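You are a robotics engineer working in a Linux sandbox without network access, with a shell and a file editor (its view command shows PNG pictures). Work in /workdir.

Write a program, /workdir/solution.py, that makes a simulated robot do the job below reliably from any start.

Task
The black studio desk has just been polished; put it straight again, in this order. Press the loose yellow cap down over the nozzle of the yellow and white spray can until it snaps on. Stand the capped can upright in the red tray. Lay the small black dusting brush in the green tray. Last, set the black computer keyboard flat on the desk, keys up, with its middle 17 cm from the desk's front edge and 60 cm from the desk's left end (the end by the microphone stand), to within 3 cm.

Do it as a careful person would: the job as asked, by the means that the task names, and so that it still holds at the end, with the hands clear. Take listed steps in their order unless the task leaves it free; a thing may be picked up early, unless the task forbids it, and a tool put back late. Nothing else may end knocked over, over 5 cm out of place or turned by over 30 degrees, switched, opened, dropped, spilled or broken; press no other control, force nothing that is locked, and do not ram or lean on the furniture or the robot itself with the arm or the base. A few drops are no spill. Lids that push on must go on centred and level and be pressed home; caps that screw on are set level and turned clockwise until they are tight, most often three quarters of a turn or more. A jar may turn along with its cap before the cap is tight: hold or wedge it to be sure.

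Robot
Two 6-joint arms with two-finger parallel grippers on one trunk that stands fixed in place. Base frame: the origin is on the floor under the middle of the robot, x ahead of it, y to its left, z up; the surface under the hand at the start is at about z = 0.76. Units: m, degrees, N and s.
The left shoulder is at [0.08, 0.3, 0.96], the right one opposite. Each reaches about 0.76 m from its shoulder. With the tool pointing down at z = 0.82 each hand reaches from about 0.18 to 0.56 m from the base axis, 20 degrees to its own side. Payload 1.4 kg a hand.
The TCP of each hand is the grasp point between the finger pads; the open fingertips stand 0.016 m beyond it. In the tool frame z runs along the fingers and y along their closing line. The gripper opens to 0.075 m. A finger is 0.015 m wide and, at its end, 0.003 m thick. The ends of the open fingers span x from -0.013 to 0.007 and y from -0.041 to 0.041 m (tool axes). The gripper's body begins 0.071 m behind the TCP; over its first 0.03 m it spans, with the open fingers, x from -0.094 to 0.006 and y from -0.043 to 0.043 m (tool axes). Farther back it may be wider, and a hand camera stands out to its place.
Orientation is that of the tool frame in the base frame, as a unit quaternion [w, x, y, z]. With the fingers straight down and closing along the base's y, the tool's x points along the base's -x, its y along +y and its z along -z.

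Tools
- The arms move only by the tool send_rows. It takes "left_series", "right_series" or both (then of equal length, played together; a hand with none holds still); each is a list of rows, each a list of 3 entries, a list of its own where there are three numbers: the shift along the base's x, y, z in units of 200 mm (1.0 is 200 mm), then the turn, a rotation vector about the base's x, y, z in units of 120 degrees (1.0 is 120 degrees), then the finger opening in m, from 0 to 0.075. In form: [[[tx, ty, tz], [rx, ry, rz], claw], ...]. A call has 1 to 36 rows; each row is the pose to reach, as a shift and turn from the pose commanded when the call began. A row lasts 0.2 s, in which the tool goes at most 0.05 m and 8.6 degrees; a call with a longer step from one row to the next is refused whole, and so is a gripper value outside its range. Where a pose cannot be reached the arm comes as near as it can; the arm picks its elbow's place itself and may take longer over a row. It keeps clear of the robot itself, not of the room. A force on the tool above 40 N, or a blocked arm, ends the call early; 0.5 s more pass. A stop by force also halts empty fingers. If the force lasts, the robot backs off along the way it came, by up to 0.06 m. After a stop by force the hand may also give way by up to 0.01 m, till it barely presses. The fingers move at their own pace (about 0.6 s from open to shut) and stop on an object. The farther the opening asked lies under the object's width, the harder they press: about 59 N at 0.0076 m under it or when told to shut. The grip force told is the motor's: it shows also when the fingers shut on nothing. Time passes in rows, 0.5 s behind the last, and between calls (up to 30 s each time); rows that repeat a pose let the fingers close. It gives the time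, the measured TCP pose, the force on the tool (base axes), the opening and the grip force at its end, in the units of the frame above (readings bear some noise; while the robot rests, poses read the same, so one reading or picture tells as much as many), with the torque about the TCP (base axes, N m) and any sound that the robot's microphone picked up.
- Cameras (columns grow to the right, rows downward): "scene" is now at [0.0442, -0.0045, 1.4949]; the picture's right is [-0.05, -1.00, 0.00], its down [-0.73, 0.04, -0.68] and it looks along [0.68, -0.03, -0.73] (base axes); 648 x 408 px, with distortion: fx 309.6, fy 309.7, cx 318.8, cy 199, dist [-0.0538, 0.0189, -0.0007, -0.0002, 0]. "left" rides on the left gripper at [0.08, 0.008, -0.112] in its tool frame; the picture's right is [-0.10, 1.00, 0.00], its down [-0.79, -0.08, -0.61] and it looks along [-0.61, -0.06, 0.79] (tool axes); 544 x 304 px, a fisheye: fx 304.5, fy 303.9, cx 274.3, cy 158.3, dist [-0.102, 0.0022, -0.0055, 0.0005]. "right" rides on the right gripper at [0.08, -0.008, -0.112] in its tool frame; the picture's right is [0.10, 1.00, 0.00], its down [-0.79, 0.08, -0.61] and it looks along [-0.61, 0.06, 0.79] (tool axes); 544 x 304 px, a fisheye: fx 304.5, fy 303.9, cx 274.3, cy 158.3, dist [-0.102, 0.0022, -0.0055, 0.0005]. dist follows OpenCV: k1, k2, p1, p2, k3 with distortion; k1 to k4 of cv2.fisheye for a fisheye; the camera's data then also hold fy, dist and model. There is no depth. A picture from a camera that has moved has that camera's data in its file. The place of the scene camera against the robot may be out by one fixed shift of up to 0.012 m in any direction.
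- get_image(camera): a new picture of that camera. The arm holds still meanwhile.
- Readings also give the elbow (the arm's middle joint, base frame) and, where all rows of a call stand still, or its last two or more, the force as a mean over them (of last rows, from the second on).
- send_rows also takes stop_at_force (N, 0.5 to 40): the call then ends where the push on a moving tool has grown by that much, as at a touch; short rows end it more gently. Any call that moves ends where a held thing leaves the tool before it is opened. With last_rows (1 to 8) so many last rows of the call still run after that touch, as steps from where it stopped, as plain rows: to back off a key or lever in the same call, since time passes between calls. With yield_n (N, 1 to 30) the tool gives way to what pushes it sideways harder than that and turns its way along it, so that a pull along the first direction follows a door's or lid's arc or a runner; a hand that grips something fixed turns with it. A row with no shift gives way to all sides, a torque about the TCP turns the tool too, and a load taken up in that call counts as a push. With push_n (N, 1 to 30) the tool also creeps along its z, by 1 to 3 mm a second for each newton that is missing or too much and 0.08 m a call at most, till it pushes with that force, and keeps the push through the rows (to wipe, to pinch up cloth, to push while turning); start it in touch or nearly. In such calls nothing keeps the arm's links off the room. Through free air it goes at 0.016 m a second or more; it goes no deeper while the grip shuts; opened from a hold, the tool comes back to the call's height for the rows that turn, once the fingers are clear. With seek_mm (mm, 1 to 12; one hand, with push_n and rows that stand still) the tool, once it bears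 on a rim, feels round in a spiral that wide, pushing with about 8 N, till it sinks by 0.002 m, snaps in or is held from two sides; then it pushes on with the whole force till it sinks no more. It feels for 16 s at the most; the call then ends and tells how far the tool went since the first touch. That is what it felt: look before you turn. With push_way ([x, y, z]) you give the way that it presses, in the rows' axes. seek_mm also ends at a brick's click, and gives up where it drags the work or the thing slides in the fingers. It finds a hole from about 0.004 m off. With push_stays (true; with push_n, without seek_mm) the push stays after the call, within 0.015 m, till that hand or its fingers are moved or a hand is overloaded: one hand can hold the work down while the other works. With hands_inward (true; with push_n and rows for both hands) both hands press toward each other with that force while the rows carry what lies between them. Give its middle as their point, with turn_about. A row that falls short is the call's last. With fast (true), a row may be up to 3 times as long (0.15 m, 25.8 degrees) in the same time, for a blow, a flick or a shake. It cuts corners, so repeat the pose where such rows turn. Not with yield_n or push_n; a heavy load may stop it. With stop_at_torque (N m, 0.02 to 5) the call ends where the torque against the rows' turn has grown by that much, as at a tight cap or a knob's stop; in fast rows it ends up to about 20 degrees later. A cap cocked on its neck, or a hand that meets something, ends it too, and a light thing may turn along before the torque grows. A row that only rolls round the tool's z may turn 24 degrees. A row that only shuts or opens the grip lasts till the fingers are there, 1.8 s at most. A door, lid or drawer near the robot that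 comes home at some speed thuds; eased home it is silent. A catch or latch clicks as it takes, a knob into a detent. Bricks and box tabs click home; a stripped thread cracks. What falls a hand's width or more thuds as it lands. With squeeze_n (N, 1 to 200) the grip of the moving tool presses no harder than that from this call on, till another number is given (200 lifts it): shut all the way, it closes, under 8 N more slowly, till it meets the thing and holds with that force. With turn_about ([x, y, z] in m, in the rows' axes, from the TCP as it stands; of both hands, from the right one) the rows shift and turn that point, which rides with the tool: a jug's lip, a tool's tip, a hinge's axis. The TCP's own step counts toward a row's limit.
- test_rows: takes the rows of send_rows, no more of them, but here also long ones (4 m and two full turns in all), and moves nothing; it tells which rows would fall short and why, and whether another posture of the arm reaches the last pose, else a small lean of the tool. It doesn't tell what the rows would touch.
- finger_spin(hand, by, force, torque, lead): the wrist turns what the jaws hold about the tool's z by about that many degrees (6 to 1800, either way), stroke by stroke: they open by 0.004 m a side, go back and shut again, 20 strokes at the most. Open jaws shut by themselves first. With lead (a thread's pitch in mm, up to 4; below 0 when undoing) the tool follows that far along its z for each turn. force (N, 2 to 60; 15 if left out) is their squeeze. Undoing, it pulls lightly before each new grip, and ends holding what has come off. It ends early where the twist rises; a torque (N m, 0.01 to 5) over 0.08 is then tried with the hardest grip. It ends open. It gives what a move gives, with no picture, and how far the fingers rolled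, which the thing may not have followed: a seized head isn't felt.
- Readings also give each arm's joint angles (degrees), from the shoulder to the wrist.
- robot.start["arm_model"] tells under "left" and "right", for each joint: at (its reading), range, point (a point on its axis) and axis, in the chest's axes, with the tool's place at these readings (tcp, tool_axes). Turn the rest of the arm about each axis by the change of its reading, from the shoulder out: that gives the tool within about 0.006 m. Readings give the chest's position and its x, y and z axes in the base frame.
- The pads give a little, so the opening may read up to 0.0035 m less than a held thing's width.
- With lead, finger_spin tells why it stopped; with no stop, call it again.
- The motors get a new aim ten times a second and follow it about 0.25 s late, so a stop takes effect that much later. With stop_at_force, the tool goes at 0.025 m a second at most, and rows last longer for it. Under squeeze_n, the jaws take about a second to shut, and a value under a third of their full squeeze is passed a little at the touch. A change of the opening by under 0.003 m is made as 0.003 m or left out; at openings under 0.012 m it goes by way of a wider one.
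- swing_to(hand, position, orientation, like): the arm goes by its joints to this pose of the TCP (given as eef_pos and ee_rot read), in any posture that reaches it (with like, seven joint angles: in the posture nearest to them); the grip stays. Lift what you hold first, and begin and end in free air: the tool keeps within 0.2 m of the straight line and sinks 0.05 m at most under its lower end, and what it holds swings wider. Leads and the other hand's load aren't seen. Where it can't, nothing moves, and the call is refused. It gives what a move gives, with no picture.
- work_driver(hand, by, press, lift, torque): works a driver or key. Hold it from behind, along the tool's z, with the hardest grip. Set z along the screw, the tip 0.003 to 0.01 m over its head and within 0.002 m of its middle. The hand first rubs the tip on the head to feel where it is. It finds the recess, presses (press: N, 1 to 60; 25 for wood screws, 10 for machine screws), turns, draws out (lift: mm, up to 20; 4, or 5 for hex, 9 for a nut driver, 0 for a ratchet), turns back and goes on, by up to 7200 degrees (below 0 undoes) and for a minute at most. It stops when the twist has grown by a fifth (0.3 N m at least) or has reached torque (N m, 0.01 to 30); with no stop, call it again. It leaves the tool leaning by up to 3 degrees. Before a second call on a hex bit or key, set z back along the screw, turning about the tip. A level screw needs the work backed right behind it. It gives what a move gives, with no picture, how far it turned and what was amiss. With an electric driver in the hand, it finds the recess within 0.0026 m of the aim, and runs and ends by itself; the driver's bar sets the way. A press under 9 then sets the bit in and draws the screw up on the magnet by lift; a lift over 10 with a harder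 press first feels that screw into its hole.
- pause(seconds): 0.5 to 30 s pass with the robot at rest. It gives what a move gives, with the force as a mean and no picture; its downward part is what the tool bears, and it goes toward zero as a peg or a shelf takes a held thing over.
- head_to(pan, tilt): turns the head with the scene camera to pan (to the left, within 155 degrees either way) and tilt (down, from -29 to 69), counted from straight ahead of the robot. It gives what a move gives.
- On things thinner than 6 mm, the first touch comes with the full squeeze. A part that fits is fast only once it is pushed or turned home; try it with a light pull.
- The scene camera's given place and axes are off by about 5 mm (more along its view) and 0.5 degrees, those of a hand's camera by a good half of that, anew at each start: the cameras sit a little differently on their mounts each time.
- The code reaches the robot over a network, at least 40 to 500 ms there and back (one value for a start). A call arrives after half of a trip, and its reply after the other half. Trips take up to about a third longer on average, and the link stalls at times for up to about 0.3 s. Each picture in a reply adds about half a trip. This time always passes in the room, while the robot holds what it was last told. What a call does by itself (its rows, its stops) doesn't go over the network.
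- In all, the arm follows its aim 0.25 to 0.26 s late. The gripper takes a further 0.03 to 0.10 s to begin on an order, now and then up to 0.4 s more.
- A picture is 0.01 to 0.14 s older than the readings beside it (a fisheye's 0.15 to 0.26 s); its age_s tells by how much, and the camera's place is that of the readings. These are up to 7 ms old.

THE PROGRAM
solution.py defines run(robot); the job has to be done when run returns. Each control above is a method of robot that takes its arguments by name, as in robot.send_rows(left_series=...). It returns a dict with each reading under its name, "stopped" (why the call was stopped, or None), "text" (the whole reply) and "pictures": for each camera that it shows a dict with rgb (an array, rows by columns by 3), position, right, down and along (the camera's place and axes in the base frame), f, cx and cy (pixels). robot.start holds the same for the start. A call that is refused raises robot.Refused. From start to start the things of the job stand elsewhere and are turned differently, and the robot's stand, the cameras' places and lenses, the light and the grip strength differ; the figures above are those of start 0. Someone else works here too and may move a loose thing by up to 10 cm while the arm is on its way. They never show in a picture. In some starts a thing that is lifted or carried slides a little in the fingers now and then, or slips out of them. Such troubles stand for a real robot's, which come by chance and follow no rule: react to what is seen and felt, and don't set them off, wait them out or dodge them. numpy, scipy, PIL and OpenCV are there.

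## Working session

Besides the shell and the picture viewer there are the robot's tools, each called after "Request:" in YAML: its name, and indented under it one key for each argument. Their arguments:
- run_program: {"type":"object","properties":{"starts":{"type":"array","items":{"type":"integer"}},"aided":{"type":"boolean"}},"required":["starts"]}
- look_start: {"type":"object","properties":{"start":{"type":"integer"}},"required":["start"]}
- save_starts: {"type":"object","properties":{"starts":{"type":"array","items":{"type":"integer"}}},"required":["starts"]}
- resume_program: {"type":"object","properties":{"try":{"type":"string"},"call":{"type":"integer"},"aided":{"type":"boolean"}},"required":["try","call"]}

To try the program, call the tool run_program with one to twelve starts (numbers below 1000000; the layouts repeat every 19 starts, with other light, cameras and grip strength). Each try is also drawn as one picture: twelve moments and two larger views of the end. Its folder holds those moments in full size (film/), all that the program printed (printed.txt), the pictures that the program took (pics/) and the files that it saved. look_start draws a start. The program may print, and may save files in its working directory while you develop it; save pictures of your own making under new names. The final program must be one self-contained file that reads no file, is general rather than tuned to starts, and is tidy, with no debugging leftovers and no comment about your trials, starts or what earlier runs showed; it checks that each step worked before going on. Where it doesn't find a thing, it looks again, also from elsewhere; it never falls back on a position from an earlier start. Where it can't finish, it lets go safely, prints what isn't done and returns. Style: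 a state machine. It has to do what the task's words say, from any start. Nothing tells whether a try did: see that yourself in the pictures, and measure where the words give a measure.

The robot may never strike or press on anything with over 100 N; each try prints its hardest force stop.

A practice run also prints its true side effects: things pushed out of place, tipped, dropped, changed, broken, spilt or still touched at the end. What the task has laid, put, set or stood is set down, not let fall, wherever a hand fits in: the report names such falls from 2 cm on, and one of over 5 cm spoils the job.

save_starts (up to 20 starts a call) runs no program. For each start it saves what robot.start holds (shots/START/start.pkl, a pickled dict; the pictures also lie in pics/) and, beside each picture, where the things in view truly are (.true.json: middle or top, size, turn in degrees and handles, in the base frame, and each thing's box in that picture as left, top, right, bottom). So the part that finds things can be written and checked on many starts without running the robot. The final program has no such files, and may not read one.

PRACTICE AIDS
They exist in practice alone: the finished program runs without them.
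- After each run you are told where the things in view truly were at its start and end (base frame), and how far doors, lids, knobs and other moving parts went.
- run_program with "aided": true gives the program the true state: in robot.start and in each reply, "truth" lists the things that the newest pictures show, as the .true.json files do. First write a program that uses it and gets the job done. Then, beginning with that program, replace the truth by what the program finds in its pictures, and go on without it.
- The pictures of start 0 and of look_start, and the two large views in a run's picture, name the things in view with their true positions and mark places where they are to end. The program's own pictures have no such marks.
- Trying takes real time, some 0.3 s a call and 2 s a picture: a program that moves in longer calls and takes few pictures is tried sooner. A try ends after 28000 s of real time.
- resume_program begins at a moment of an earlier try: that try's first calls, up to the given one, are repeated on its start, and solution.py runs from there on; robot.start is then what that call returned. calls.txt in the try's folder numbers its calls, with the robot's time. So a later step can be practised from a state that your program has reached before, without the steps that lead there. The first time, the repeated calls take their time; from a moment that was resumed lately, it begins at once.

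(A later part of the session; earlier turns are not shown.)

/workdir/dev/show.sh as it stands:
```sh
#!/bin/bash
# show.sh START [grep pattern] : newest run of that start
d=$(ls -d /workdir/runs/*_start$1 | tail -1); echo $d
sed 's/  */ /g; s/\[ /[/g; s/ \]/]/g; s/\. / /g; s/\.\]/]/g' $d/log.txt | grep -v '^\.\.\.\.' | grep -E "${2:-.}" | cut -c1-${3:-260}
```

```bash
cd /workdir/dev; cat p2_vision.py; cat p4_find.py
```

```text
# ---------------------------------------------------------------- pictures

class Movable:
    """Something whose pose a fit may change: near `prior`, within `spread` (m and radians).
    If it has a `carrier`, both are given in the carrier's frame."""
    carrier = None

    def __init__(self, pose, spread):
        self.pose = self.prior = pose
        self.spread = np.array(spread, float)

    def prior_equations(self, slots):
        """How far it is from its prior, and how that changes as the movers in `slots` move."""
        rows = np.zeros((6, 6 * len(slots)))
        if self.carrier is None:
            rows[:, slots[self]] = np.eye(6)
            return rows, self.pose.minus(self.prior)
        carrier, lever = self.carrier.pose, np.eye(6)
        lever[:3, 3:] = np.cross(np.eye(3), self.pose.p - carrier.p).T
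        rows[:, slots[self]] = np.kron(np.eye(2), carrier.R.T)
        rows[:, slots[self.carrier]] = -rows[:, slots[self]] @ lever
        return rows, (carrier.inv() @ self.pose).minus(self.prior)


def spread(xy, z, tilt, yaw):
    return np.r_[xy, xy, z, np.radians([tilt, tilt, yaw])]


FIXED = np.zeros(6)


def lens_pose(picture):
    axes = np.array([picture["right"], picture["down"], picture["along"]], float).T
    return Pose(picture["position"], Rotation.from_matrix(axes).as_matrix())


class View(Movable):
    """A picture. Its pose is that of the camera's carrier, on which the lens sits at `mount`;
    `told` is where the robot reads that carrier, and `free` is where the picture is of use."""

    def __init__(self, picture, mount=Pose()):
        self.mount = mount
        self.told = lens_pose(picture) @ mount.inv()
        super().__init__(self.told, FIXED)
        self.K = np.array([[picture["f"], 0, picture["cx"]],
                           [0, picture.get("fy", picture["f"]), picture["cy"]], [0, 0, 1.0]])
        self.dist = np.array(picture["dist"], float)
        self.fisheye = picture["model"] == "fisheye"
        self.rgb = np.asarray(picture["rgb"])[..., :3].astype(np.float32)
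        self.free = np.zeros(self.rgb.shape[:2], np.float32)
        self.free[2:-2, 2:-2] = 1
        if self.fisheye:
            v, u = np.indices(self.free.shape)
            self.free[np.hypot(u - picture["cx"], v - picture["cy"]) > 0.88 * picture["f"]] = 0
        self.layers = {}

    @property
    def lens(self):
        return self.pose @ self.mount

    def project(self, points):
        c, d = self.lens.local(points), self.dist
        if self.fisheye:
            r = np.hypot(c[..., 0], c[..., 1]) + 1e-12
            t = np.minimum(np.arctan2(r, c[..., 2]), 1.35)
            t2 = t * t
            k = t * (1 + t2 * (d[0] + t2 * (d[1] + t2 * (d[2] + t2 * d[3])))) / r
            x, y = c[..., 0] * k, c[..., 1] * k
        else:
            depth = np.maximum(c[..., 2], np.hypot(c[..., 0], c[..., 1]) / 1.9 + 1e-9)
            a, b = c[..., 0] / depth, c[..., 1] / depth
            r2 = a * a + b * b
            k = 1 + r2 * (d[0] + r2 * (d[1] + r2 * d[4]))
            x = a * k + 2 * d[2] * a * b + d[3] * (r2 + 2 * a * a)
            y = b * k + d[2] * (r2 + 2 * b * b) + 2 * d[3] * a * b
        return np.stack([self.K[0, 0] * x + self.K[0, 2], self.K[1, 1] * y + self.K[1, 2]], -1)

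    def rays(self, pixels):
        pixels = np.asarray(pixels, float).reshape(-1, 1, 2)
        undistort = cv2.fisheye.undistortPoints if self.fisheye else cv2.undistortPoints
        flat = undistort(pixels, self.K, self.dist).reshape(-1, 2)
        return unit(np.c_[flat, np.ones(len(flat))]) @ self.lens.R.T

    def at_height(self, pixels, z):
        rays, eye = self.rays(pixels), self.lens.p
        return eye + rays * ((z - eye[2]) / np.minimum(rays[:, 2], -1e-3))[:, None]

    def layer(self, name):
        """A one-channel picture in which things of one colour are bright."""
        if name not in self.layers:
            self.layers[name] = np.ascontiguousarray(LAYERS[name](*np.moveaxis(self.rgb, -1, 0)), np.float32)
        return self.layers[name]

    def paint_hull(self, mask, points, value, margin):
        """Fills the outline of a convex solid, widened by margin pixels."""
        ring = hull_points(points, self.lens.p)
        if ring is None:
            return
        ring = np.concatenate(np.linspace(ring, np.roll(ring, -1, 0), 6, axis=1))
        outline = [np.round(self.project(ring)).astype(np.int32)]
        cv2.fillPoly(mask, outline, value)
        if margin:
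            cv2.polylines(mask, outline, True, value, 2 * margin)


def ratio(a, b):
    return 255 * a / (b + 25)


def shade(r, g, b):
    """Brightness on a scale on which equal contrasts are equal steps."""
    return 60 * np.log(0.3 * r + 0.59 * g + 0.11 * b + 8)


def colourful(r, g, b):
    most = np.maximum(np.maximum(r, g), b)
    return ratio(most - np.minimum(np.minimum(r, g), b), most)


def busy(r, g, b):
    picture = shade(r, g, b)
    return cv2.GaussianBlur(np.abs(picture - cv2.GaussianBlur(picture, (0, 0), 1.5)), (0, 0), 2)


def rough(r, g, b):
    picture = cv2.GaussianBlur(shade(r, g, b), (0, 0), 0.8)
    return np.hypot(*np.gradient(picture))


def yellow(r, g, b):
    return np.maximum(np.minimum(r, 1.25 * g) * 0.3 + np.minimum(g, r) * 0.7 - b, 0)


def tufts(r, g, b):
    """Warmth of colour, with narrow gaps closed."""
    return cv2.morphologyEx(cv2.GaussianBlur(60 * np.log((r + 8) / (b + 8)), (0, 0), 0.8), cv2.MORPH_CLOSE, np.ones((1, 9)))


LAYERS = {
    "shade": shade,
    "any": lambda r, g, b: cv2.GaussianBlur(35 * np.log(np.dstack([r, g, b]) + 8), (0, 0), 1.0),
    "colourful": colourful,
    "busy": busy,
    "rough": rough,
    "plain": lambda r, g, b: shade(r, g, b) - 1.5 * np.maximum(colourful(r, g, b) - 60, 0),
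    "white": lambda r, g, b: np.minimum(np.minimum(r, g), b),
    "pale": lambda r, g, b: np.minimum(r, g),
    "yellow": yellow,
    "tufts": tufts,
    "yellowish": lambda r, g, b: ratio(np.maximum(np.minimum(r, g) - b, 0), np.maximum(r, g)),
    "red": lambda r, g, b: ratio(np.maximum(r - np.maximum(g, b), 0), r + 25),
    "green": lambda r, g, b: ratio(np.maximum(g - 0.75 * r - 0.25 * b, 0), g + 25),
}


def sample(image, pixels):
    """Bilinear values of an image at an array of pixel positions; 0 outside it."""
    flat = np.ascontiguousarray(pixels, np.float32).reshape(-1, 2)
    count = len(flat)
    flat = np.concatenate([flat, np.zeros((-count % 1024, 2), np.float32)]).reshape(-1, 1024, 2)
    values = cv2.remap(image, flat, None, cv2.INTER_LINEAR) if count else np.zeros((0, 1024) + image.shape[2:])
    return values.reshape((-1,) + image.shape[2:])[:count].reshape(pixels.shape[:-1] + image.shape[2:])


def hull_points(points, eye):
    """The points of a convex solid that form its outline as seen from eye, in order."""
    ahead = unit(points.mean(0) - eye)
    c = (points - eye) @ turn_onto(UP, ahead)
    if c[:, 2].min() < 1e-3:
        return None
    return points[cv2.convexHull((1000 * c[:, :2] / c[:, 2:]).astype(np.float32), returnPoints=False)[:, 0]]


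# ---------------------------------------------------------------- edges and fitting

class Edge:
    """Points along an edge of a thing. In the named layer it is brighter, by `contrast` or more,
    on the side away from `outward`. It is not sought farther off than `reach`."""

    def __init__(self, points, tangents, outward, layer, contrast, weight=1.0, reach=0.06):
        self.points = points
        self.tangents = np.broadcast_to(tangents, points.shape)
        self.outward = np.broadcast_to(outward, points.shape)
        self.layer, self.contrast, self.weight, self.reach = layer, contrast, weight, reach

    def only(self, keep):
        return Edge(self.points[keep], self.tangents[keep], self.outward[keep],
                    self.layer, self.contrast, self.weight, self.reach)

    def in_picture(self, view, pose):
        """The points in the base frame, their pixels and the outward normals there."""
        world = pose.apply(self.points)
        pixels = view.project(world)
        along = unit(view.project(world + 1e-4 * self.tangents @ pose.R.T) - pixels)
        normal = along[:, ::-1] * [1, -1]
        out = view.project(world + 1e-4 * self.outward @ pose.R.T) - pixels
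        return world, pixels, normal * np.where((normal * out).sum(1) < 0, -1, 1)[:, None]


def line_edge(a, b, outward, *style, step=0.004, **more):
    a, b = np.array(a, float), np.array(b, float)
    count = max(2, int(np.linalg.norm(b - a) / step))
    return Edge(a + ((np.arange(count) + 0.5) / count)[:, None] * (b - a), unit(b - a), outward, *style, **more)


def arc_edge(radius, z, eye, outward, *style, half=62, **more):
    """The part of a ring round the z axis that faces the eye."""
    angle = np.radians(heading(eye) + np.linspace(-half, half, 17))
    c, s = np.cos(angle), np.sin(angle)
    return Edge(np.c_[radius * c, radius * s, np.full_like(c, z)], np.c_[-s, c, 0 * c], outward, *style, **more)


def outline_edge(solid, eye, *style, count=80, **more):
    ring = hull_points(solid, eye)
    if ring is None:
        return Edge(np.zeros((0, 3)), UP, UP, *style, **more)
    ring = np.vstack([ring, ring[:1]])
    length = np.r_[0, np.cumsum(np.linalg.norm(np.diff(unit(ring - eye), axis=0), axis=1))]
    at = (np.arange(count) + 0.5) / count * length[-1]
    i = np.searchsorted(length, at) - 1
    part = (at - length[i]) / (length[i + 1] - length[i])
    points = ring[i] + part[:, None] * (ring[i + 1] - ring[i])
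    return Edge(points, unit(ring[i + 1] - ring[i]), unit(points - solid.mean(0)), *style, **more)


class Thing(Movable):
    """A shape at a pose. After a fit, `seen` holds for each view the shares of its edges that
    were in sight and that lay on edges of the picture."""

    def __init__(self, shape, pose, spread=FIXED):
        super().__init__(pose, spread)
        self.shape = shape
        self.seen = {}

    def support(self, view):
        return self.seen.get(view, (0.0, 0.0))[1]

    def in_sight(self, view):
        return self.seen.get(view, (0.0, 0.0))[0]


def sight_mask(view, thing, things):
    """Where in the picture neither the robot, nor a nearer thing, nor one of its colour hides this thing."""
    mask, eye = view.free.copy(), view.lens.p
    for other in things:
        if other is not thing and thing.pose.p[2] < other.pose.p[2] + 0.1:
            above = other.pose.p[2] > thing.pose.p[2] + 0.01 or other.shape.height > 3 * thing.shape.height
            margin = other.shape.reach + thing.shape.reach if above else 0.0
            alike = thing.shape.is_round and other.shape.is_round and abs(thing.pose.p[2] - other.pose.p[2]) < 0.1
            for part in other.shape.parts:
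                part = other.pose.apply(part)
                nearer = np.hypot(*(part.mean(0) - eye)[:2]) < np.hypot(*(thing.pose.p - eye)[:2]) + min(margin, 0.1)
                if nearer or alike:
                    view.paint_hull(mask, part, 0, 2)
    return mask


def falls(inside, outside):
    """By how much a layer falls from inside to outside; in a layer of colours, by how much it differs."""
    return inside - outside if inside.ndim == 2 else np.linalg.norm(inside - outside, axis=2)


def slide_onto_edges(view, thing, things, reach=0.012):
    """Slides a thing, level, to where its edges lie best on the picture's."""
    mask, shifts = sight_mask(view, thing, things), lattice(*[np.linspace(-reach, reach, 25)] * 2, 0)
    merit = -5 * np.linalg.norm(shifts, axis=1) / reach
    for edge in thing.shape.edges(thing.pose.local(view.lens.p)):
        world, _, normal = edge.in_picture(view, thing.pose)
        pixels = view.project(world + shifts[:, None])
        fall = falls(*(sample(view.layer(edge.layer), pixels + side * normal) for side in (-2, 2)))
        merit += edge.weight * np.where(sample(mask, pixels) > 0.99, np.clip(fall / (5 * edge.contrast), 0, 1), 0.4).sum(1)
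    thing.pose = thing.pose.shifted(shifts[merit.argmax()])


def match_edge(view, pose, edge, mask, reach):
    """Seeks each point's edge within reach pixels along its normal."""
    world, pixels, normal = edge.in_picture(view, pose)
    steps = np.arange(-reach - 1.5, reach + 1.75, 0.5)
    line = pixels[:, None] + steps[None, :, None] * normal[:, None]
    values, clear = sample(view.layer(edge.layer), line), sample(mask, line) > 0.99
    fall, clear = falls(values[:, :-4], values[:, 4:]), clear[:, :-4] & clear[:, 4:]
    peak = (fall[:, 1:-1] >= fall[:, :-2]) & (fall[:, 1:-1] > fall[:, 2:]) & clear[:, 1:-1]
    places = steps[3:-3]
    merit = peak * np.sqrt(np.maximum(fall[:, 1:-1], 0)) * np.exp(-0.5 * (places / (1.2 * reach)) ** 2)
    best, rows = merit.argmax(1), np.arange(len(world))
    before, top, after = fall[rows, best], fall[rows, best + 1], fall[rows, best + 2]
    offset = places[best] + 0.25 * (before - after) / np.minimum(before - 2 * top + after, -1e-6)
    visible = clear[:, clear.shape[1] // 2]
    found = visible & (merit[rows, best] > 0) & (top > edge.contrast)
    strength = np.clip(top / (2.5 * edge.contrast), 0, 1) * found
    return world, pixels, normal, np.where(found, offset, 0.0), strength, visible


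def edge_equations(view, thing, things, reach):
    """How a thing's edges miss the picture's, and how that changes as the thing or the view moves.
    Edges are sought within reach m."""
    mask, found, total, in_sight, on_edge = sight_mask(view, thing, things), [], 1e-9, 0, 0
    scale = view.K[0, 0] / np.linalg.norm(thing.pose.apply(thing.shape.high * UP) - view.lens.p)
    for edge in thing.shape.edges(thing.pose.local(view.lens.p)):
        if not len(edge.points):
            continue
        span = int(np.clip(round(min(reach, edge.reach) * scale), 2, 45))
        world, pixels, normal, offset, strength, visible = match_edge(view, thing.pose, edge, mask, span)
        total, in_sight = total + len(world), in_sight + visible.sum()
        on_edge += ((strength > 0) & (np.abs(offset) < max(1.25, 0.001 * scale))).sum()
        slope = ((view.project(world[:, None] + 1e-4 * np.eye(3)) - pixels[:, None]) * normal[:, None]).sum(2) / 1e-4
        found.append(np.c_[slope, np.cross(world - thing.pose.p, slope), -slope, np.cross(slope, world - view.pose.p),
                           offset, strength * edge.weight, np.full(len(world), span)])
    thing.seen[view] = (in_sight / total, on_edge / max(in_sight, 1))
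    return np.concatenate(found or [np.zeros((0, 15))])


def fit(views, things, scenery=(), reaches=(0.016, 0.011, 0.007, 0.004, 0.002, 0.001, 0.001)):
    """Moves the free poses of views and things until the things' edges lie on the pictures'.
    The scenery only hides them."""
    movers = list(views) + list(things)
    slot = {m: slice(6 * i, 6 * i + 6) for i, m in enumerate(movers)}
    spreads = np.concatenate([m.spread for m in movers])
    free = spreads > 0
    for reach in reaches:
        table = [np.zeros((0, len(spreads) + 3))]
        for view, thing in itertools.product(views, things):
            equations = edge_equations(view, thing, [*things, *scenery], reach)
            rows = np.zeros((len(equations), len(spreads) + 3))
            rows[:, slot[thing]], rows[:, slot[view]], rows[:, -3:] = np.split(equations, [6, 12], axis=1)
            table.append(rows)
        table = np.concatenate(table)
        rows, (offsets, weights, pixels) = table[:, :-3][:, free], table[:, -3:].T
        ties, away = (np.concatenate(parts)[free] for parts in zip(*(m.prior_equations(slot) for m in movers)))
        ties, away, step = ties[:, free] / spreads[free, None], away / spreads[free], np.zeros(free.sum())
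        for width in (1.0, 0.5, 0.3, 0.25, 0.25):
            w = weights / (0.7 + 0.25 * pixels) ** 2 / (1 + ((offsets - rows @ step) / (width * pixels)) ** 2) ** 1.5
            step = np.linalg.solve(rows.T @ (rows * w[:, None]) + ties.T @ ties, rows.T @ (w * offsets) - ties.T @ away)
        delta = np.zeros(len(spreads))
        delta[free] = step
        for m in movers:
            m.pose = m.pose.nudged(delta[slot[m]])


# ---------------------------------------------------------------- searching a picture

class Match:
    """How like a shape the picture is at a pose (0 to 1), and what share of it is in sight."""

    def __init__(self, pose, likeness, in_sight):
        self.pose, self.likeness, self.in_sight = pose, float(likeness), float(in_sight)
        self.merit = self.likeness * min(1.0, 0.6 + self.in_sight)


def search(view, shape, mask, middle, reach, yaws):
    """The best match among upright poses within reach (along x and y) of the middle."""
    reach = np.broadcast_to(reach, 2)
    tiles = np.ceil(reach / max(0.09, np.ptp(shape.solid[:, 1]))).astype(int)
    x, y = [(np.arange(n) * 2 + 1 - n) * r / n for n, r in zip(tiles, reach)]
    return max((search_tile(view, shape, mask, middle + offset, reach / tiles, yaws) for offset in lattice(x, y, 0)),
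               key=lambda match: match.merit)


def search_tile(view, shape, mask, middle, reach, yaws):
    step, eye = shape.step, view.lens.p - middle
    nx, ny = np.ceil(reach / step).astype(int)
    rim = int((shape.reach + 0.03) / step)
    ground = np.stack(np.meshgrid(np.arange(-nx - rim, nx + rim + 1), np.arange(-ny - rim, ny + rim + 1), [0],
                                  indexing="ij"), -1)[:, :, 0] * step + middle
    plans = {}

    def read(layer, point):
        """The layer, and whether it is in sight, where this point lies at each of the poses."""
        key = (layer, round(point[2], 4))
        if key not in plans:
            pixels = view.project(ground + point[2] * UP)
            plans[key] = sample(view.layer(layer), pixels), (sample(mask, pixels) > 0.99).astype(np.float32)
        i, j = np.round(point[:2] / step).astype(int) + rim
        return [plan[i:i + 2 * nx + 1, j:j + 2 * ny + 1] for plan in plans[key]]

    best = (-1.0, None)
    for yaw in [heading(eye)] if shape.is_round else yaws:
        axes, likeness, in_sight = about_z(yaw), 1.0, 0.0
        marks = shape.marks_from(eye @ axes)
        for mark in marks:
            total = seen = 0.0
            for k, point in enumerate(mark.points @ axes.T):
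                value, clear = read(mark.layer, point)
                if mark.against is not None:
                    other, also = read(mark.layer, axes @ mark.against[k])
                    value, clear = value - other, clear * also
                total = total + clear * np.clip((value - mark.none) / (mark.full - mark.none), 0, 1)
                seen = seen + clear
            doubt = 0.25 * (len(mark.points) - seen)
            likeness = likeness * (0.03 + 0.97 * (total + 0.7 * doubt) / (seen + doubt))
            in_sight = in_sight + seen / len(mark.points) / len(marks)
        likeness = likeness ** (1 / len(marks))
        merit = cv2.GaussianBlur(likeness * np.minimum(1, 0.6 + in_sight), (0, 0), 0.6)
        i, j = np.unravel_index(merit.argmax(), merit.shape)
        if merit[i, j] > best[0]:
            best = (merit[i, j], Match(Pose(ground[i + rim, j + rim], axes), likeness[i, j], in_sight[i, j]))
    return best[1]
```

```bash
cd /workdir/dev; cat p3_shapes.py; cat p1_geom.py | head -90
```

```text
# ---------------------------------------------------------------- the things' shapes

def lattice(x, y, z):
    return block(np.atleast_1d(x), np.atleast_1d(y), np.atleast_1d(z))


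class Mark:
    """Places on a thing where a layer reads `full` when the thing is there and `none` when it
    is not; with `across`, the layer's fall over that vector at each place."""

    def __init__(self, layer, none, full, points, across=None):
        self.layer, self.none, self.full = layer, none, full
        self.points = points if across is None else points - np.array(across) / 2
        self.against = None if across is None else points + np.array(across) / 2


class Shape:
    """A convex solid whose origin is the middle of its underside. It is searched for by its
    marks, in steps of `step` m and `yaw_step` degrees, and found where the likeness reaches
    `sure`; a round shape is turned to face the eye along its x. Its edges then fix its pose."""
    is_round, is_black = False, False
    step, yaw_step, sure = 0.003, 10.0, 0.8
    play = spread(0.005, 0.005, 4.0, 4.0)  # how far it may move in the fingers between two looks, in the tool's axes
    marks = ()

    def __init__(self, solid):
        self.solid = solid
        self.parts = [solid]
        self.skin = solid[::3] if self.is_round else skin(solid, max(0.012, np.ptp(solid) / 10))
        self.low, self.high = solid.min(0), solid.max(0)
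        self.reach = np.hypot(*solid[:, :2].T).max()

    def marks_from(self, eye):
        return self.marks

    def distance(self, points):
        """How far points, in the shape's own frame, lie outside it."""
        beyond = np.maximum(self.low - points, points - self.high)
        if self.is_round:
            beyond = np.c_[np.hypot(*points[:, :2].T) - self.reach, beyond[:, 2]]
        return np.linalg.norm(np.maximum(beyond, 0), axis=1) + np.minimum(beyond.max(1), 0)


def sides(x, y, z):
    """Points on the four sides of a rectangle, as (points, outward direction) pairs."""
    along = lambda half: np.linspace(-0.8, 0.8, int(np.clip(half / 0.005, 3, 10))) * half
    return ([(lattice(s * x, along(y), z), np.array([s, 0.0, 0.0])) for s in (-1, 1)]
            + [(lattice(along(x), s * y, z), np.array([0.0, s, 0.0])) for s in (-1, 1)])


def rectangle_edges(x, y, z, corner, *style, **more):
    edges = []
    for s in (-1, 1):
        edges.append(line_edge((s * x, corner - y, z), (s * x, y - corner, z), (s, 0, 0), *style, **more))
        edges.append(line_edge((corner - x, s * y, z), (x - corner, s * y, z), (0, s, 0), *style, **more))
    return edges


def yellow_outline(solid, eye):
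    """The cap's outline, less its top where that is seen so flatly that it shines white."""
    outline, top = outline_edge(solid, eye, "yellow", 12), solid[:, 2].max()
    grazing = eye[2] - top < 0.55 * np.hypot(*eye[:2])
    return outline.only(outline.points[:, 2] < top - 0.006) if grazing else outline


class Cap(Shape):
    """Fingers that close along its y flatten it to `width`."""
    is_round = True
    radius, top_radius, height, corner = 0.0279, 0.0275, 0.0517, 0.0036

    def __init__(self, width=1.0):
        arc = np.radians([0, 30, 60, 90])
        rounding = np.c_[self.top_radius - self.corner * (1 - np.cos(arc)),
                         self.height - self.corner * (1 - np.sin(arc))]
        super().__init__(lathe([(self.radius, 0.0), *rounding]) * [1, min(width / 2 / self.radius, 1), 1])
        r, h = self.radius, self.height
        rim = np.array([[0, r, h / 2], [0, -r, h / 2], [0, r, h / 4], [0, -r, h / 4], [r, 0, 0], [-r, 0, h]])
        self.marks = [Mark("yellowish", 45, 85, lathe([(0.017, h / 2)], 8)),
                      Mark("yellowish", 10, 50, rim, 0.5 * rim * [1, 1, 0])]

    def edges(self, eye):
        return [yellow_outline(self.solid, eye)]


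class Can(Shape):
    is_round = True
    radius, foot, band, shoulder, seat, height = 0.0278, 0.0024, 0.1543, 0.1609, 0.1645, 0.195

    def __init__(self):
        self.body = lathe([(self.radius, self.foot), (self.radius, self.shoulder)])
        super().__init__(np.vstack([self.body, lathe([(0.023, 0.172), (0.016, 0.184), (0.008, self.height)])]))
        flanks = lattice(0, (-self.radius, self.radius), (0.08, 0.11, 0.14))
        front = np.array([self.radius * level(a) for a in (-35, 0, 35)])
        self.marks = [Mark("pale", 0, 30, flanks, 0.6 * flanks * [0, 1, 0]),
                      Mark("pale", 85, 125, np.vstack([front + 0.11 * UP, front + 0.14 * UP])),
                      Mark("yellowish", 5, 35, front + 0.1485 * UP, -0.018 * UP)]

    def edges(self, eye):
        outline = outline_edge(self.body, eye, "pale", 10, count=120)
        return [outline.only(outline.points[:, 2] < self.shoulder - 0.002),
                arc_edge(self.radius, self.band, eye, UP, "white", 20, weight=2.0)]


class CappedCan(Shape):
    is_round = True
    radius, height = Can.radius, Can.seat + Cap.height

    def __init__(self):
        self.can, self.top = Can(), Cap().solid + Can.seat * UP
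        super().__init__(np.vstack([self.can.body, self.top]))
        self.marks = self.can.marks + [Mark("yellowish", 45, 85, lathe([(0.017, Can.seat + 0.024)], 8))]

    def edges(self, eye):
        cap = yellow_outline(self.top, eye)
        return self.can.edges(eye) + [cap.only(cap.points[:, 2] > Can.seat + 0.003)]


class Tray(Shape):
    """Its x runs along its length; length and width are the inner ones."""
    step = 0.004
    wall, height, floor = 0.0045, 0.0256, 0.003

    def __init__(self, length, width, colour):
        self.length, self.width, self.colour = length, width, colour
        x, y = length / 2 + self.wall, width / 2 + self.wall
        super().__init__(block((-x, x), (-y, y), (0, self.height)))
        self.parts = ([block((s * x, s * length / 2), (-y, y), (0, self.height)) for s in (-1, 1)]
                      + [block((-x, x), (s * y, s * width / 2), (0, self.height)) for s in (-1, 1)])
        inside = np.vstack([points for points, _ in sides(x - 0.008, y - 0.008, 0.012)])
        rim = sides(x + 0.002, y + 0.002, 0.012)
        self.marks = [Mark(colour, 25, 55, inside),
                      Mark(colour, 10, 45, np.vstack([p for p, _ in rim]),
                           np.vstack([0.028 * out + 0 * p for p, out in rim]))]

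    def edges(self, eye):
        """The outline, less the foot of the long walls, where a label may be."""
        outline = outline_edge(self.solid, eye, self.colour, 10)
        return [outline.only((outline.points[:, 2] > 0.002) | (np.abs(outline.points[:, 1]) < self.width / 2))]

    def spare(self, points):
        """How far points, in the tray's own frame, keep inside its walls."""
        return float((np.array([self.length, self.width]) / 2 - np.abs(points[:, :2])).min())


class Brush(Shape):
    """Its x runs along its length; its even back is lighter than its flanks and its shadow."""
    is_black = True
    step, yaw_step = 0.002, 4.0
    length, width, height = 0.1, 0.028, 0.034
    back = (0.049, 0.013, height)
    near = 0.26  # from within this distance, its outline shows
    play = np.r_[0.003, 0.002, 0.003, np.radians([1.0, 3.0, 1.0])]

    def __init__(self):
        x, y = self.length / 2, self.width / 2
        super().__init__(block((-x, x), (-y, y), (0, self.height)))
        ball = lathe([(0.005 * np.cos(a), 0.005 * np.sin(a)) for a in np.radians(np.arange(-90, 91, 22.5))], 16)
        inner = block((-0.045, 0.045), (-0.0087, 0.0087), (0.018, 0.029))
        self.stock = np.vstack([corner + ball for corner in inner])
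        spine = lattice(np.linspace(-0.038, 0.038, 7), 0, self.height)
        self.marks = [Mark("colourful", 85, 60, spine[::3]), Mark("shade", 310, 290, spine[::3]),
                      Mark("rough", 3.0, 1.5, spine)]

    def marks_from(self, eye):
        marks = list(self.marks)
        for points, out in sides(*self.back):
            contrast = (4, 26) if eye @ out > 0.25 * eye[2] else (0, 8)
            marks += [Mark("plain", *contrast, part, 0.006 * out) for part in np.array_split(points, 2 if out[1] else 1)]
        return marks

    def edges(self, eye):
        """From afar or from the side, its back; near by and end on, the outline of its stock,
        the shine along its end and the tufts below."""
        if np.linalg.norm(eye) > self.near or abs(eye[0]) < abs(eye[1]) + 0.06:
            from_above = eye[2] > 0.8 * np.hypot(*eye[:2])
            return rectangle_edges(*self.back, 0.004, "plain", 3, step=0.003, reach=0.004) if from_above else []
        end = np.array([np.sign(eye[0]), 1, 1])

        def piece(a, b, outward, *style):
            return line_edge(a * end, b * end, outward * end, *style, step=0.0007, reach=0.003)

        edges = [outline_edge(self.stock, eye, "any", 2.5, count=100, reach=0.003),
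                 piece((0.0488, -0.008, 0.0322), (0.0488, 0.008, 0.0322), (1, 0, -1), "shade", 4)]
        if eye[2] < 2.4 * (abs(eye[0]) - 0.045):
            edges.append(piece((0.045, -0.007, 0.0007), (0.045, 0.007, 0.0007), -UP, "tufts", 2.5))
            edges += [piece((0.045, y, 0.002), (0.045, y, 0.006), (0, y, 0), "tufts", 2.5) for y in (-0.0094, 0.0094)]
        return edges


class Keyboard(Shape):
    """Its y runs along its length; `plate` is the height of its body, `height` that of its keys."""
    is_black = True
    step, yaw_step = 0.004, 2.0
    depth, length, plate, height = 0.142, 0.442, 0.016, 0.029

    def __init__(self):
        x, y = self.depth / 2, self.length / 2
        super().__init__(block((-x, x), (-y, y), (0, self.height)))
        keys = lattice((-0.04, 0, 0.04), np.linspace(-0.195, 0.195, 9), self.plate)
        self.marks = [Mark("busy", 2, 4.5, keys)]
        self.marks += [Mark("busy", 4.5, 2.5, lattice((-0.03, 0, 0.03), end * (y + 0.025), self.plate)) for end in (-1, 1)]
        self.marks += [Mark("shade", -4, 10, points, 0.012 * out) for points, out in sides(x, y, self.plate)]

    def edges(self, eye):
        return rectangle_edges(self.depth / 2, self.length / 2, self.plate, 0.01, "shade", 4, step=0.008, reach=0.011)


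class Desk(Shape):
    """Its origin is the top's front left corner: the top lies toward +x and -y."""
    is_black = True
    yaw_step, sure = 0.5, 0.7
    height = 0.0

    def __init__(self):
        super().__init__(block((0, 0.4), (-1.3, 0), (-0.02, 0)))
        self.parts = []
        end = lattice(np.linspace(0.02, 0.2, 10), 0, 0)
        self.marks = [Mark("shade", 0, 15, lattice(0, np.linspace(-1.2, -0.1, 30), 0), (-0.008, 0, 0)),
                      Mark("shade", 0, -25, end, (0, 0.016, 0)),
                      Mark("shade", 305, 280, lattice((0.05, 0.1, 0.15, 0.2), (-0.02, -0.04, -0.07, -0.1), 0))]

    def edges(self, eye):
        return [line_edge((0, -1.3, 0), (0, -0.05, 0), (-1, 0, 0), "shade", 6, step=0.015),
                line_edge((0.01, 0, 0), (0.22, 0, 0), (0, -1, 0), "shade", 12, step=0.008)]
import collections
import contextlib
import functools
import itertools

import cv2
import numpy as np
from scipy.spatial.transform import Rotation

DESK_Z = 0.76
UP = np.array([0.0, 0.0, 1.0])


# ---------------------------------------------------------------- geometry

def unit(v):
    v = np.asarray(v, float)
    return v / (np.linalg.norm(v, axis=-1, keepdims=True) + 1e-12)


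def turn(vector):
    """Rotation matrix of a rotation vector in radians."""
    return cv2.Rodrigues(np.asarray(vector, float))[0]


def turn_vector(matrix):
    return Rotation.from_matrix(matrix).as_rotvec()


def about_z(degrees):
    return turn(UP * np.radians(degrees))


def turn_onto(a, b):
    """Shortest rotation that takes direction a to direction b."""
    a, b = unit(a), unit(b)
    axis = np.cross(a, b)
    return turn(unit(axis) * np.arctan2(np.linalg.norm(axis), a @ b))


def wrap(degrees, period=360.0):
    return (degrees + period / 2) % period - period / 2


def heading(v):
    return float(np.degrees(np.arctan2(v[1], v[0])))


def off_segment(points, a, b):
    """How near the points come to the straight piece from a to b."""
    share = np.clip((np.atleast_2d(points) - a) @ (b - a) / ((b - a) @ (b - a)), 0, 1)
    return float(np.linalg.norm(points - a - share[:, None] * (b - a), axis=1).min())


def level(degrees):
    """Horizontal unit vector with this heading."""
    return about_z(degrees)[:, 0]


def tool_axes(yaw, pitch=0.0):
    """Fingers down, then swung up by pitch toward the heading yaw."""
    return about_z(yaw) @ turn([0.0, -np.radians(pitch), 0.0]) @ np.diag([-1.0, 1.0, -1.0])


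class Pose:
    """A rigid placement: position p and axes R."""

    def __init__(self, p=(0, 0, 0), R=None):
        self.p = np.array(p, float)
        self.R = np.eye(3) if R is None else np.array(R, float)

    def __matmul__(self, other):
        return Pose(self.p + self.R @ other.p, self.R @ other.R)

    def inv(self):
        return Pose(-self.R.T @ self.p, self.R.T)

    def apply(self, points):
        return np.asarray(points, float) @ self.R.T + self.p

    def local(self, points):
        return (np.asarray(points, float) - self.p) @ self.R

    def shifted(self, by):
        return Pose(self.p + by, self.R)

    def nudged(self, delta):
        """Shifted by delta[:3] and turned by delta[3:] about its own origin, in base axes."""
        return Pose(self.p + delta[:3], turn(delta[3:]) @ self.R)
```

```bash
cd /workdir/dev; ./show.sh 64 . 220 | awk '/== take_brush/{f=1} f' | head -70
```

```text
== take_brush 126 t 156.5
 128 r [378 -177 823] miss [0.2 -1.1 -1.2 -0.2 0.4 -0.4] w48.1
 L 130 err [-1.8 3.6 -11.7 -1 -4.3 2.9] can [591 -239 763] 1.0/0.0 red? [589 -235 760] 1.0/1.0 gre [537 -353 760] 0.0/0.8 bru [427 -171 760] 0.0/0.9 
 131 r [398 -177 832] miss [2.7 2.4 1.5 0 -0.6 0.3] w48.1
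 132 r [409 -174 812] miss [2.4 0.4 0.8 0.3 -0.3 -0.1] w48.1
 133 r [415 -173 815] miss [-2.9 -0.5 -1.5 -0.1 0.5 0.1] w48.1
 134 r [414 -172 814] miss [-2.4 -1.6 -1.4 -0.3 0.5 -0] w48.1
 135 r [410 -174 812] miss [2.1 0.9 1.1 0.1 -0.5 -0] w48.1
 136 r [412 -173 813] miss [-0.1 -0.2 0.5 0.1 0.1 0.1] w48.1
 L 138 err [-0.7 4.3 -10.9 -0.9 -4.7 2.8] can [591 -239 763] 1.0/1.0 red [589 -235 760] 0.0/1.0 gre [537 -353 760] 0.0/0.8 bru [427 -172 760] 1.0/0.9 
 139 r [425 -174 787] miss [2.3 2.1 -0.4 0.5 -0.3 0.4] w48.1
 140 r [428 -172 787] miss [-1.1 0.2 -0.1 -0.1 0.2 0.1] w48.1
 L 142 err [-0.2 3.6 -12.8 -1.2 -4.8 2.7] can [591 -238 763] 1.0/0.0 red [589 -236 760] 0.0/1.0 gre [537 -353 760] 0.0/0.9 bru [427 -172 760] 0.9/0.9 
 144 r [425 -173 830] miss [1.2 0.3 3.5 0.1 -0.5 -0.4] w27.0
 L 146 err [-2.4 3.8 -11.1 -0.7 -4.5 3.3] can? [591 -239 763] 1.0/1.0 red [589 -236 760] 0.0/1.0 gre [537 -353 760] 0.0/0.8 bru? [423 -173 799] 0.6/0.4 tilt 0.9 inhand [15.8 -0.2 24.5]
== lay_brush 147 t 184.8
 148 r [538 -353 837] miss [-0.3 0.5 -2.8 0.1 0.3 -0.2] w27.0
 L 150 err [-3.3 -3 -10.9 0.7 -4.3 2.4] can [591 -238 763] 1.0/0.9 red [588 -234 760] 1.0/0.9 gre [536 -354 760] 1.0/0.9 bru? [535 -366 809] 0.6/0.4 tilt 2.7 inhand [15.8 -0.2 24.5]
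 151 r [538 -354 824] miss [-0.7 0.6 -2.5 0.2 0.1 -0.1] w27.0
 L 153 err [-3.3 -4.8 -10.8 0.6 -4.4 2.3] can [591 -238 763] 1.0/1.0 red [588 -234 760] 0.9/0.9 gre [536 -354 760] 0.9/1.0 bru? [528 -355 793] 0.2/0.5 tilt 2.7 inhand [15.8 -0.2 24.5]
 154 r [538 -353 820] miss [-0 -0.7 1.8 -0.1 -0.3 0] w27.0
 L 156 err [-2.6 -4.5 -11.4 0.6 -4.3 2.4] can [591 -238 763] 1.0/1.0 red [588 -234 760] 0.9/1.0 gre [537 -354 760] 0.9/1.0 bru? [529 -352 789] 0.2/0.5 tilt 0.2 inhand [15.8 -0.2 24.5]
 157 r [539 -353 821] miss [-0.8 -1.1 1 -0.1 0.3 0.1] w27.0
 L 159 err [-2.7 -3.8 -11 0.4 -4.2 2.3] can [591 -237 763] 1.0/1.0 red [588 -233 760] 0.9/1.0 gre [536 -354 760] 0.9/1.0 bru? [532 -352 788] 0.2/0.5 tilt 0.8 inhand [15.8 -0.2 24.5]
 160 r [537 -354 822] miss [0.7 0.6 -0.1 -0 -0.4 -0.2] w27.0
 161 r [536 -353 818] miss [1.3 -1.2 -0.7 -0.1 -0.1 0.2] w27.0
 162 r [537 -354 815] miss [0.7 0.6 -2.2 -0 0.2 0.3] w27.0
 163 r [541 -354 813] miss [-3.2 -0.1 -5.2 0.1 0.9 -0.1] w27.0
 164 r [545 -354 813] miss [-7 0.4 -9.2 0.2 1.7 0.2] w27.0
 165 r [536 -354 816] miss [9 -0.5 18.9 -0.4 -2.7 -0.1] w27.0
 L 167 err [-1.9 -2.8 -11.1 0.3 -4.3 2.2] can [591 -237 763] 1.0/0.9 red [587 -233 760] 0.9/0.9 gre [537 -354 760] 0.8/1.0 bru? [530 -352 787] 0.2/0.4 tilt 0.3 inhand [15.8 -0.2 24.5]
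 168 r [530 -353 821] miss [3.3 -0.6 1.2 0 -0.6 0.1] w27.0
 169 r [532 -353 819] miss [1.5 -0.4 2.5 -0.4 -0.5 -0.3] w27.0
 170 r [533 -353 822] miss [0.3 -1.1 0.2 -0.2 0.2 -0] w27.0
 L 172 err [-2.6 -2.9 -11.2 0.3 -4.3 2.3] can [591 -237 763] 1.0/1.0 red [587 -233 760] 0.9/1.0 gre [537 -354 760] 0.8/1.0 bru? [524 -352 790] 0.0/0.5 tilt 1.1 inhand [15.8 -0.2 24.5]
 173 r [533 -353 822] miss [0.2 -0.7 0.1 -0.1 0.1 0] w27.0
 L 175 err [-2.6 -3.1 -11 0.3 -4.3 2.3] can [591 -237 763] 1.0/1.0 red [587 -233 760] 0.9/1.0 gre [537 -354 760] 0.9/1.0 bru? [521 -353 791] 0.2/0.4 tilt 0.6 inhand [15.8 -0.2 24.5]
 176 r [533 -354 822] miss [-0.1 0.4 0.1 -0 0.1 0.2] w27.0
 L 178 err [-2.7 -2.5 -11.1 0.3 -4.3 2.2] can [591 -237 763] 1.0/1.0 red [587 -234 760] 0.9/0.9 gre [537 -354 760] 0.9/1.0 bru? [522 -353 790] 0.1/0.4 tilt 1.1 inhand [15.8 -0.2 24.5]
 179 r [533 -354 822] miss [-0.3 -0.3 -0.1 0.1 0.1 -0.1] w27.0
 180 r [532 -353 818] miss [0.7 -0.6 -0.5 -0.1 -0.4 0.1] w27.0
 181 r [535 -354 814] miss [-1.8 0.5 -1 0 0.5 0.1] w27.0
 182 r [535 -354 813] miss [-2.1 0.2 -5.4 0 0.5 -0] w27.0
 183 r [539 -353 812] miss [-5.9 -0.8 -9.1 0.2 1.6 -0.1] w27.0
 184 r [531 -354 818] miss [7.9 1.3 16.4 -0.4 -2.6 0.2] w27.0
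 L 186 err [-2.2 -2.3 -11 0.3 -4.2 2.1] can [591 -237 763] 1.0/1.0 red [587 -233 760] 0.9/1.0 gre [537 -354 760] 0.9/1.0 bru? [525 -353 789] 0.3/0.4 tilt 0.8 inhand [15.8 -0.2 24.5]
 187 r [540 -354 822] miss [3.2 0.4 0.1 0.3 -0.3 -0] w27.0
 188 r [542 -355 819] miss [0.8 0.5 2.8 0.2 -0.4 -0.1] w27.0
 189 r [543 -354 821] miss [0.2 -0.3 0.7 -0.1 -0.2 0.1] w27.0
 L 191 err [-2.5 -3.6 -10.7 0.3 -4.2 2.2] can [591 -237 763] 1.0/0.9 red [587 -233 760] 0.9/1.0 gre [536 -354 760] 0.9/1.0 bru? [536 -355 791] 0.3/0.5 tilt 3.6 inhand [15.8 -0.2 24.5]
 192 r [543 -355 824] miss [-0.6 0.9 -2.3 0 0.2 -0] w27.0
 L 194 err [-3.1 -4.4 -10.8 0.2 -4.3 2.2] can [591 -237 763] 1.0/1.0 red [587 -233 760] 0.9/1.0 gre [536 -354 760] 0.9/1.0 bru? [538 -355 795] 0.2/0.5 tilt 0.3 inhand [15.8 -0.2 24.5]
 195 r [541 -355 821] miss [1.3 0.7 1.1 -0.1 -0.2 0] w27.0
 L 197 err [-3 -4.6 -10.8 0.3 -4.3 2.2] can [591 -237 763] 1.0/1.0 red [587 -233 760] 0.9/1.0 gre [536 -354 760] 0.9/1.0 bru? [534 -354 791] 0.2/0.4 tilt 2.9 inhand [15.8 -0.2 24.5]
 198 r [544 -354 820] miss [-1 -0.3 1.4 0 -0 -0] w27.0
 199 r [543 -354 819] miss [-0.8 0.1 -1.8 -0 0.2 0.1] w27.0
 200 r [542 -354 814] miss [0.6 -0.2 -1 -0 0.2 0.1] w27.0
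 201 r [544 -354 813] miss [-1.4 0.1 -5.2 0.1 0.6 0] w27.0
 202 r [548 -355 813] miss [-5.5 1 -9.2 0.1 1.3 0] w27.0
 203 r [544 -354 820] miss [4.3 -1.2 14.5 -0.2 -1.8 -0.2] w27.0
!! The brush does not go down into the green tray as it is held.
== put_down 204 t 238.8
 205 r [432 -244 814] miss [1.9 0.7 0.5 -0.2 -0.2 0] w27.0
 L 207 err [-1.4 2.9 -11.1 0.7 -4.6 3] can [591 -238 763] 1.0/1.0 red [587 -234 760] 1.0/0.8 gre [537 -353 760] 0.0/0.9 bru? [428 -237 780] 0.5/0.4 tilt 1.3 inhand [15.8 -0.2 24.5]
 208 r [439 -240 809] miss [-5.2 -3.2 -5.6 -0.1 1.4 -0] w27.0
 209 r [439 -241 808] miss [-5 -2.2 -5.2 -0.6 1.2 0.1] w27.0
 210 r [439 -242 808] miss [-5.2 -1.7 -5.2 -0.3 1.2 0] w27.0
 211 r [439 -242 808] miss [-5.1 -1.6 -5.3 -0.4 1.2 -0.1] w27.0
 212 r [439 -242 808] miss [-5.3 -1.5 -5.1 -0.4 1.1 -0.3] w27.0
!! put_down: the right hand is held up
```

```bash
cd /workdir/dev; cat t63.py; cat rp_lib.py; cat x_log.py; ls /workdir/runs | grep 034; ls /workdir/runs/034_*64* 
```

```text
# t63.py RUN:idx ... : zoomed brush views
from rp_lib import *
ims=[]
for a in sys.argv[1:]:
    run,i=a.split(':'); R=Run(run); st=R.state(int(i)); T=things_of(st); v=R.views(st)[1]
    c=v.project(T['brush'].pose.apply([0,0,0.02])); x0=int(np.clip(c[0]-100,0,344)); y0=int(np.clip(c[1]-100,0,124))
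    ims.append(draw(v,[T['brush']],S=2.3,crop=(x0,y0,x0+200,y0+180),mask=True,gamma=.55)[:413,:459])
sheet(ims,3)
from lib import *
SH={'Can':Can(),'CappedCan':CappedCan(),'Cap':Cap(),'Brush':Brush(),'Keyboard':Keyboard(),'Desk':Desk()}
def things_of(st):
    return {n:Thing(SH[k] if k!='Tray' else Tray(0.092,0.072,'red') if n[0]=='r' else Tray(0.112,0.072,'green'),Pose(p,R)) for n,(k,p,R) in st[3].items()}
class Run:
    def __init__(s,run):
        s.d=glob.glob(f'/workdir/runs/{run}*')[0]; s.L=pickle.load(open(s.d+'/log.pkl','rb')); s.S=pickle.load(open(s.d+'/state.pkl','rb'))
    def state(s,i): return [x for x in s.S if x[0]==i][0]
    def reading(s,i): return next(r for t,r in s.L[i::-1] if 'left_eef_pos' in r)
    def view(s,i):
        (c,p),=s.L[i][1]['pictures'].items(); st=s.L[0][1]
        v=View(p,Pose() if c=='scene' else tool_of(st,c).inv()@lens_pose(st['pictures'][c])); v.name=c; v.reading=s.reading(i); return v
    def views(s,st):
        idx=[k for k in range(1,st[0]+1) if s.L[k][0]=='get_image'][-len(st[2]):]
        vs=[s.view(k) for k in idx]
        for v,(p,R) in zip(vs,st[2]): v.pose=Pose(p,R); mask_robot(v,s.L)
        return vs
def sheet(ims,cols,path='/workdir/pics/a.png'):
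    h=max(i.shape[0] for i in ims); w=max(i.shape[1] for i in ims); n=len(ims)
    out=np.zeros((h*((n+cols-1)//cols),w*cols,3),np.uint8)
    for k,i in enumerate(ims): out[k//cols*h:k//cols*h+i.shape[0],k%cols*w:k%cols*w+i.shape[1]]=i
    cv2.imwrite(path,out[...,::-1])


import pickle as _pk, builtins as _bi, traceback as _tb
np.set_printoptions(precision=4, suppress=True, linewidth=200)
_out=open('log.txt','w')
def dbg(*a): _bi.print(*a,file=_out,flush=True)
def print(*a): _bi.print(*a); dbg('!!',*a)
def pr(d): return np.r_[d[:3]*1000,np.degrees(d[3:])].round(1)
LOG=[]
_call=Link.call
def _logged(self,control,**kw):
    if not LOG: LOG.append(('start',self.robot.start))
    r=_call(self,control,**kw); LOG.append((control,r))
    if 'heard' in r['text'] or r.get('stopped'): dbg('   **',len(LOG)-1,r.get('stopped') or '',[l for l in r['text'].split('\n') if 'heard' in l])
    return r
Link.call=_logged
_follow=Arm.follow
MOVES=[]
def _f(self,poses,force=None,free=True):
    q0=self.joints
    try: return _follow(self,poses,force,free)
    finally:
        MOVES.append(dict(i=len(LOG)-1,side=self.side,free=free,n=len(poses),q0=q0,q=self.joints,lag=self.in_joints(self.command.minus(self.reading)),short=self.in_joints(self.missed),way=self.way,friction=self.friction,force=self.force,width=self.width))
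        r=LOG[-1][1]
        extra=[l for l in r['text'].split('\n') if not l.startswith(('left_','right_','chest','head','time_s','stop')) and 'joints allow' not in l and 'heard' not in l]
        dbg(' ',len(LOG)-1,self.side[0],(self.pose.p*1000).round().astype(int),'miss',pr(self.missed),*(['F',self.force.round(1)] if self.force.any() else []),*(['ft',self.read('ft_force'),'lag',pr(np.r_[np.linalg.norm(self.command.minus(self.reading)[:3]),0,0,np.linalg.norm(self.command.minus(self.reading)[3:])])[[0,3]]] if np.linalg.norm(self.force)>3.5 else []),'w%.1f'%(self.width*1000),*extra)
Arm.follow=_f
def save(): _pk.dump(LOG,open('log.pkl','wb')); _pk.dump(MOVES,open('moves.pkl','wb'))
034_start48
034_start57
034_start59
034_start64
034_start68
034_start69
034_start70
034_start71
034_start72
034_start74
034_start75
034_start76
calls.txt
film
film.png
log.pkl
log.txt
moves.pkl
pics
printed.txt
solution.py
state.pkl
```

```bash
cd /workdir/dev; ulimit -v 3000000; python t63.py 034_start64:142 034_start64:146 034_start64:150 034_start64:153 034_start64:207 034_start64:310
```

```text
(no output)
```

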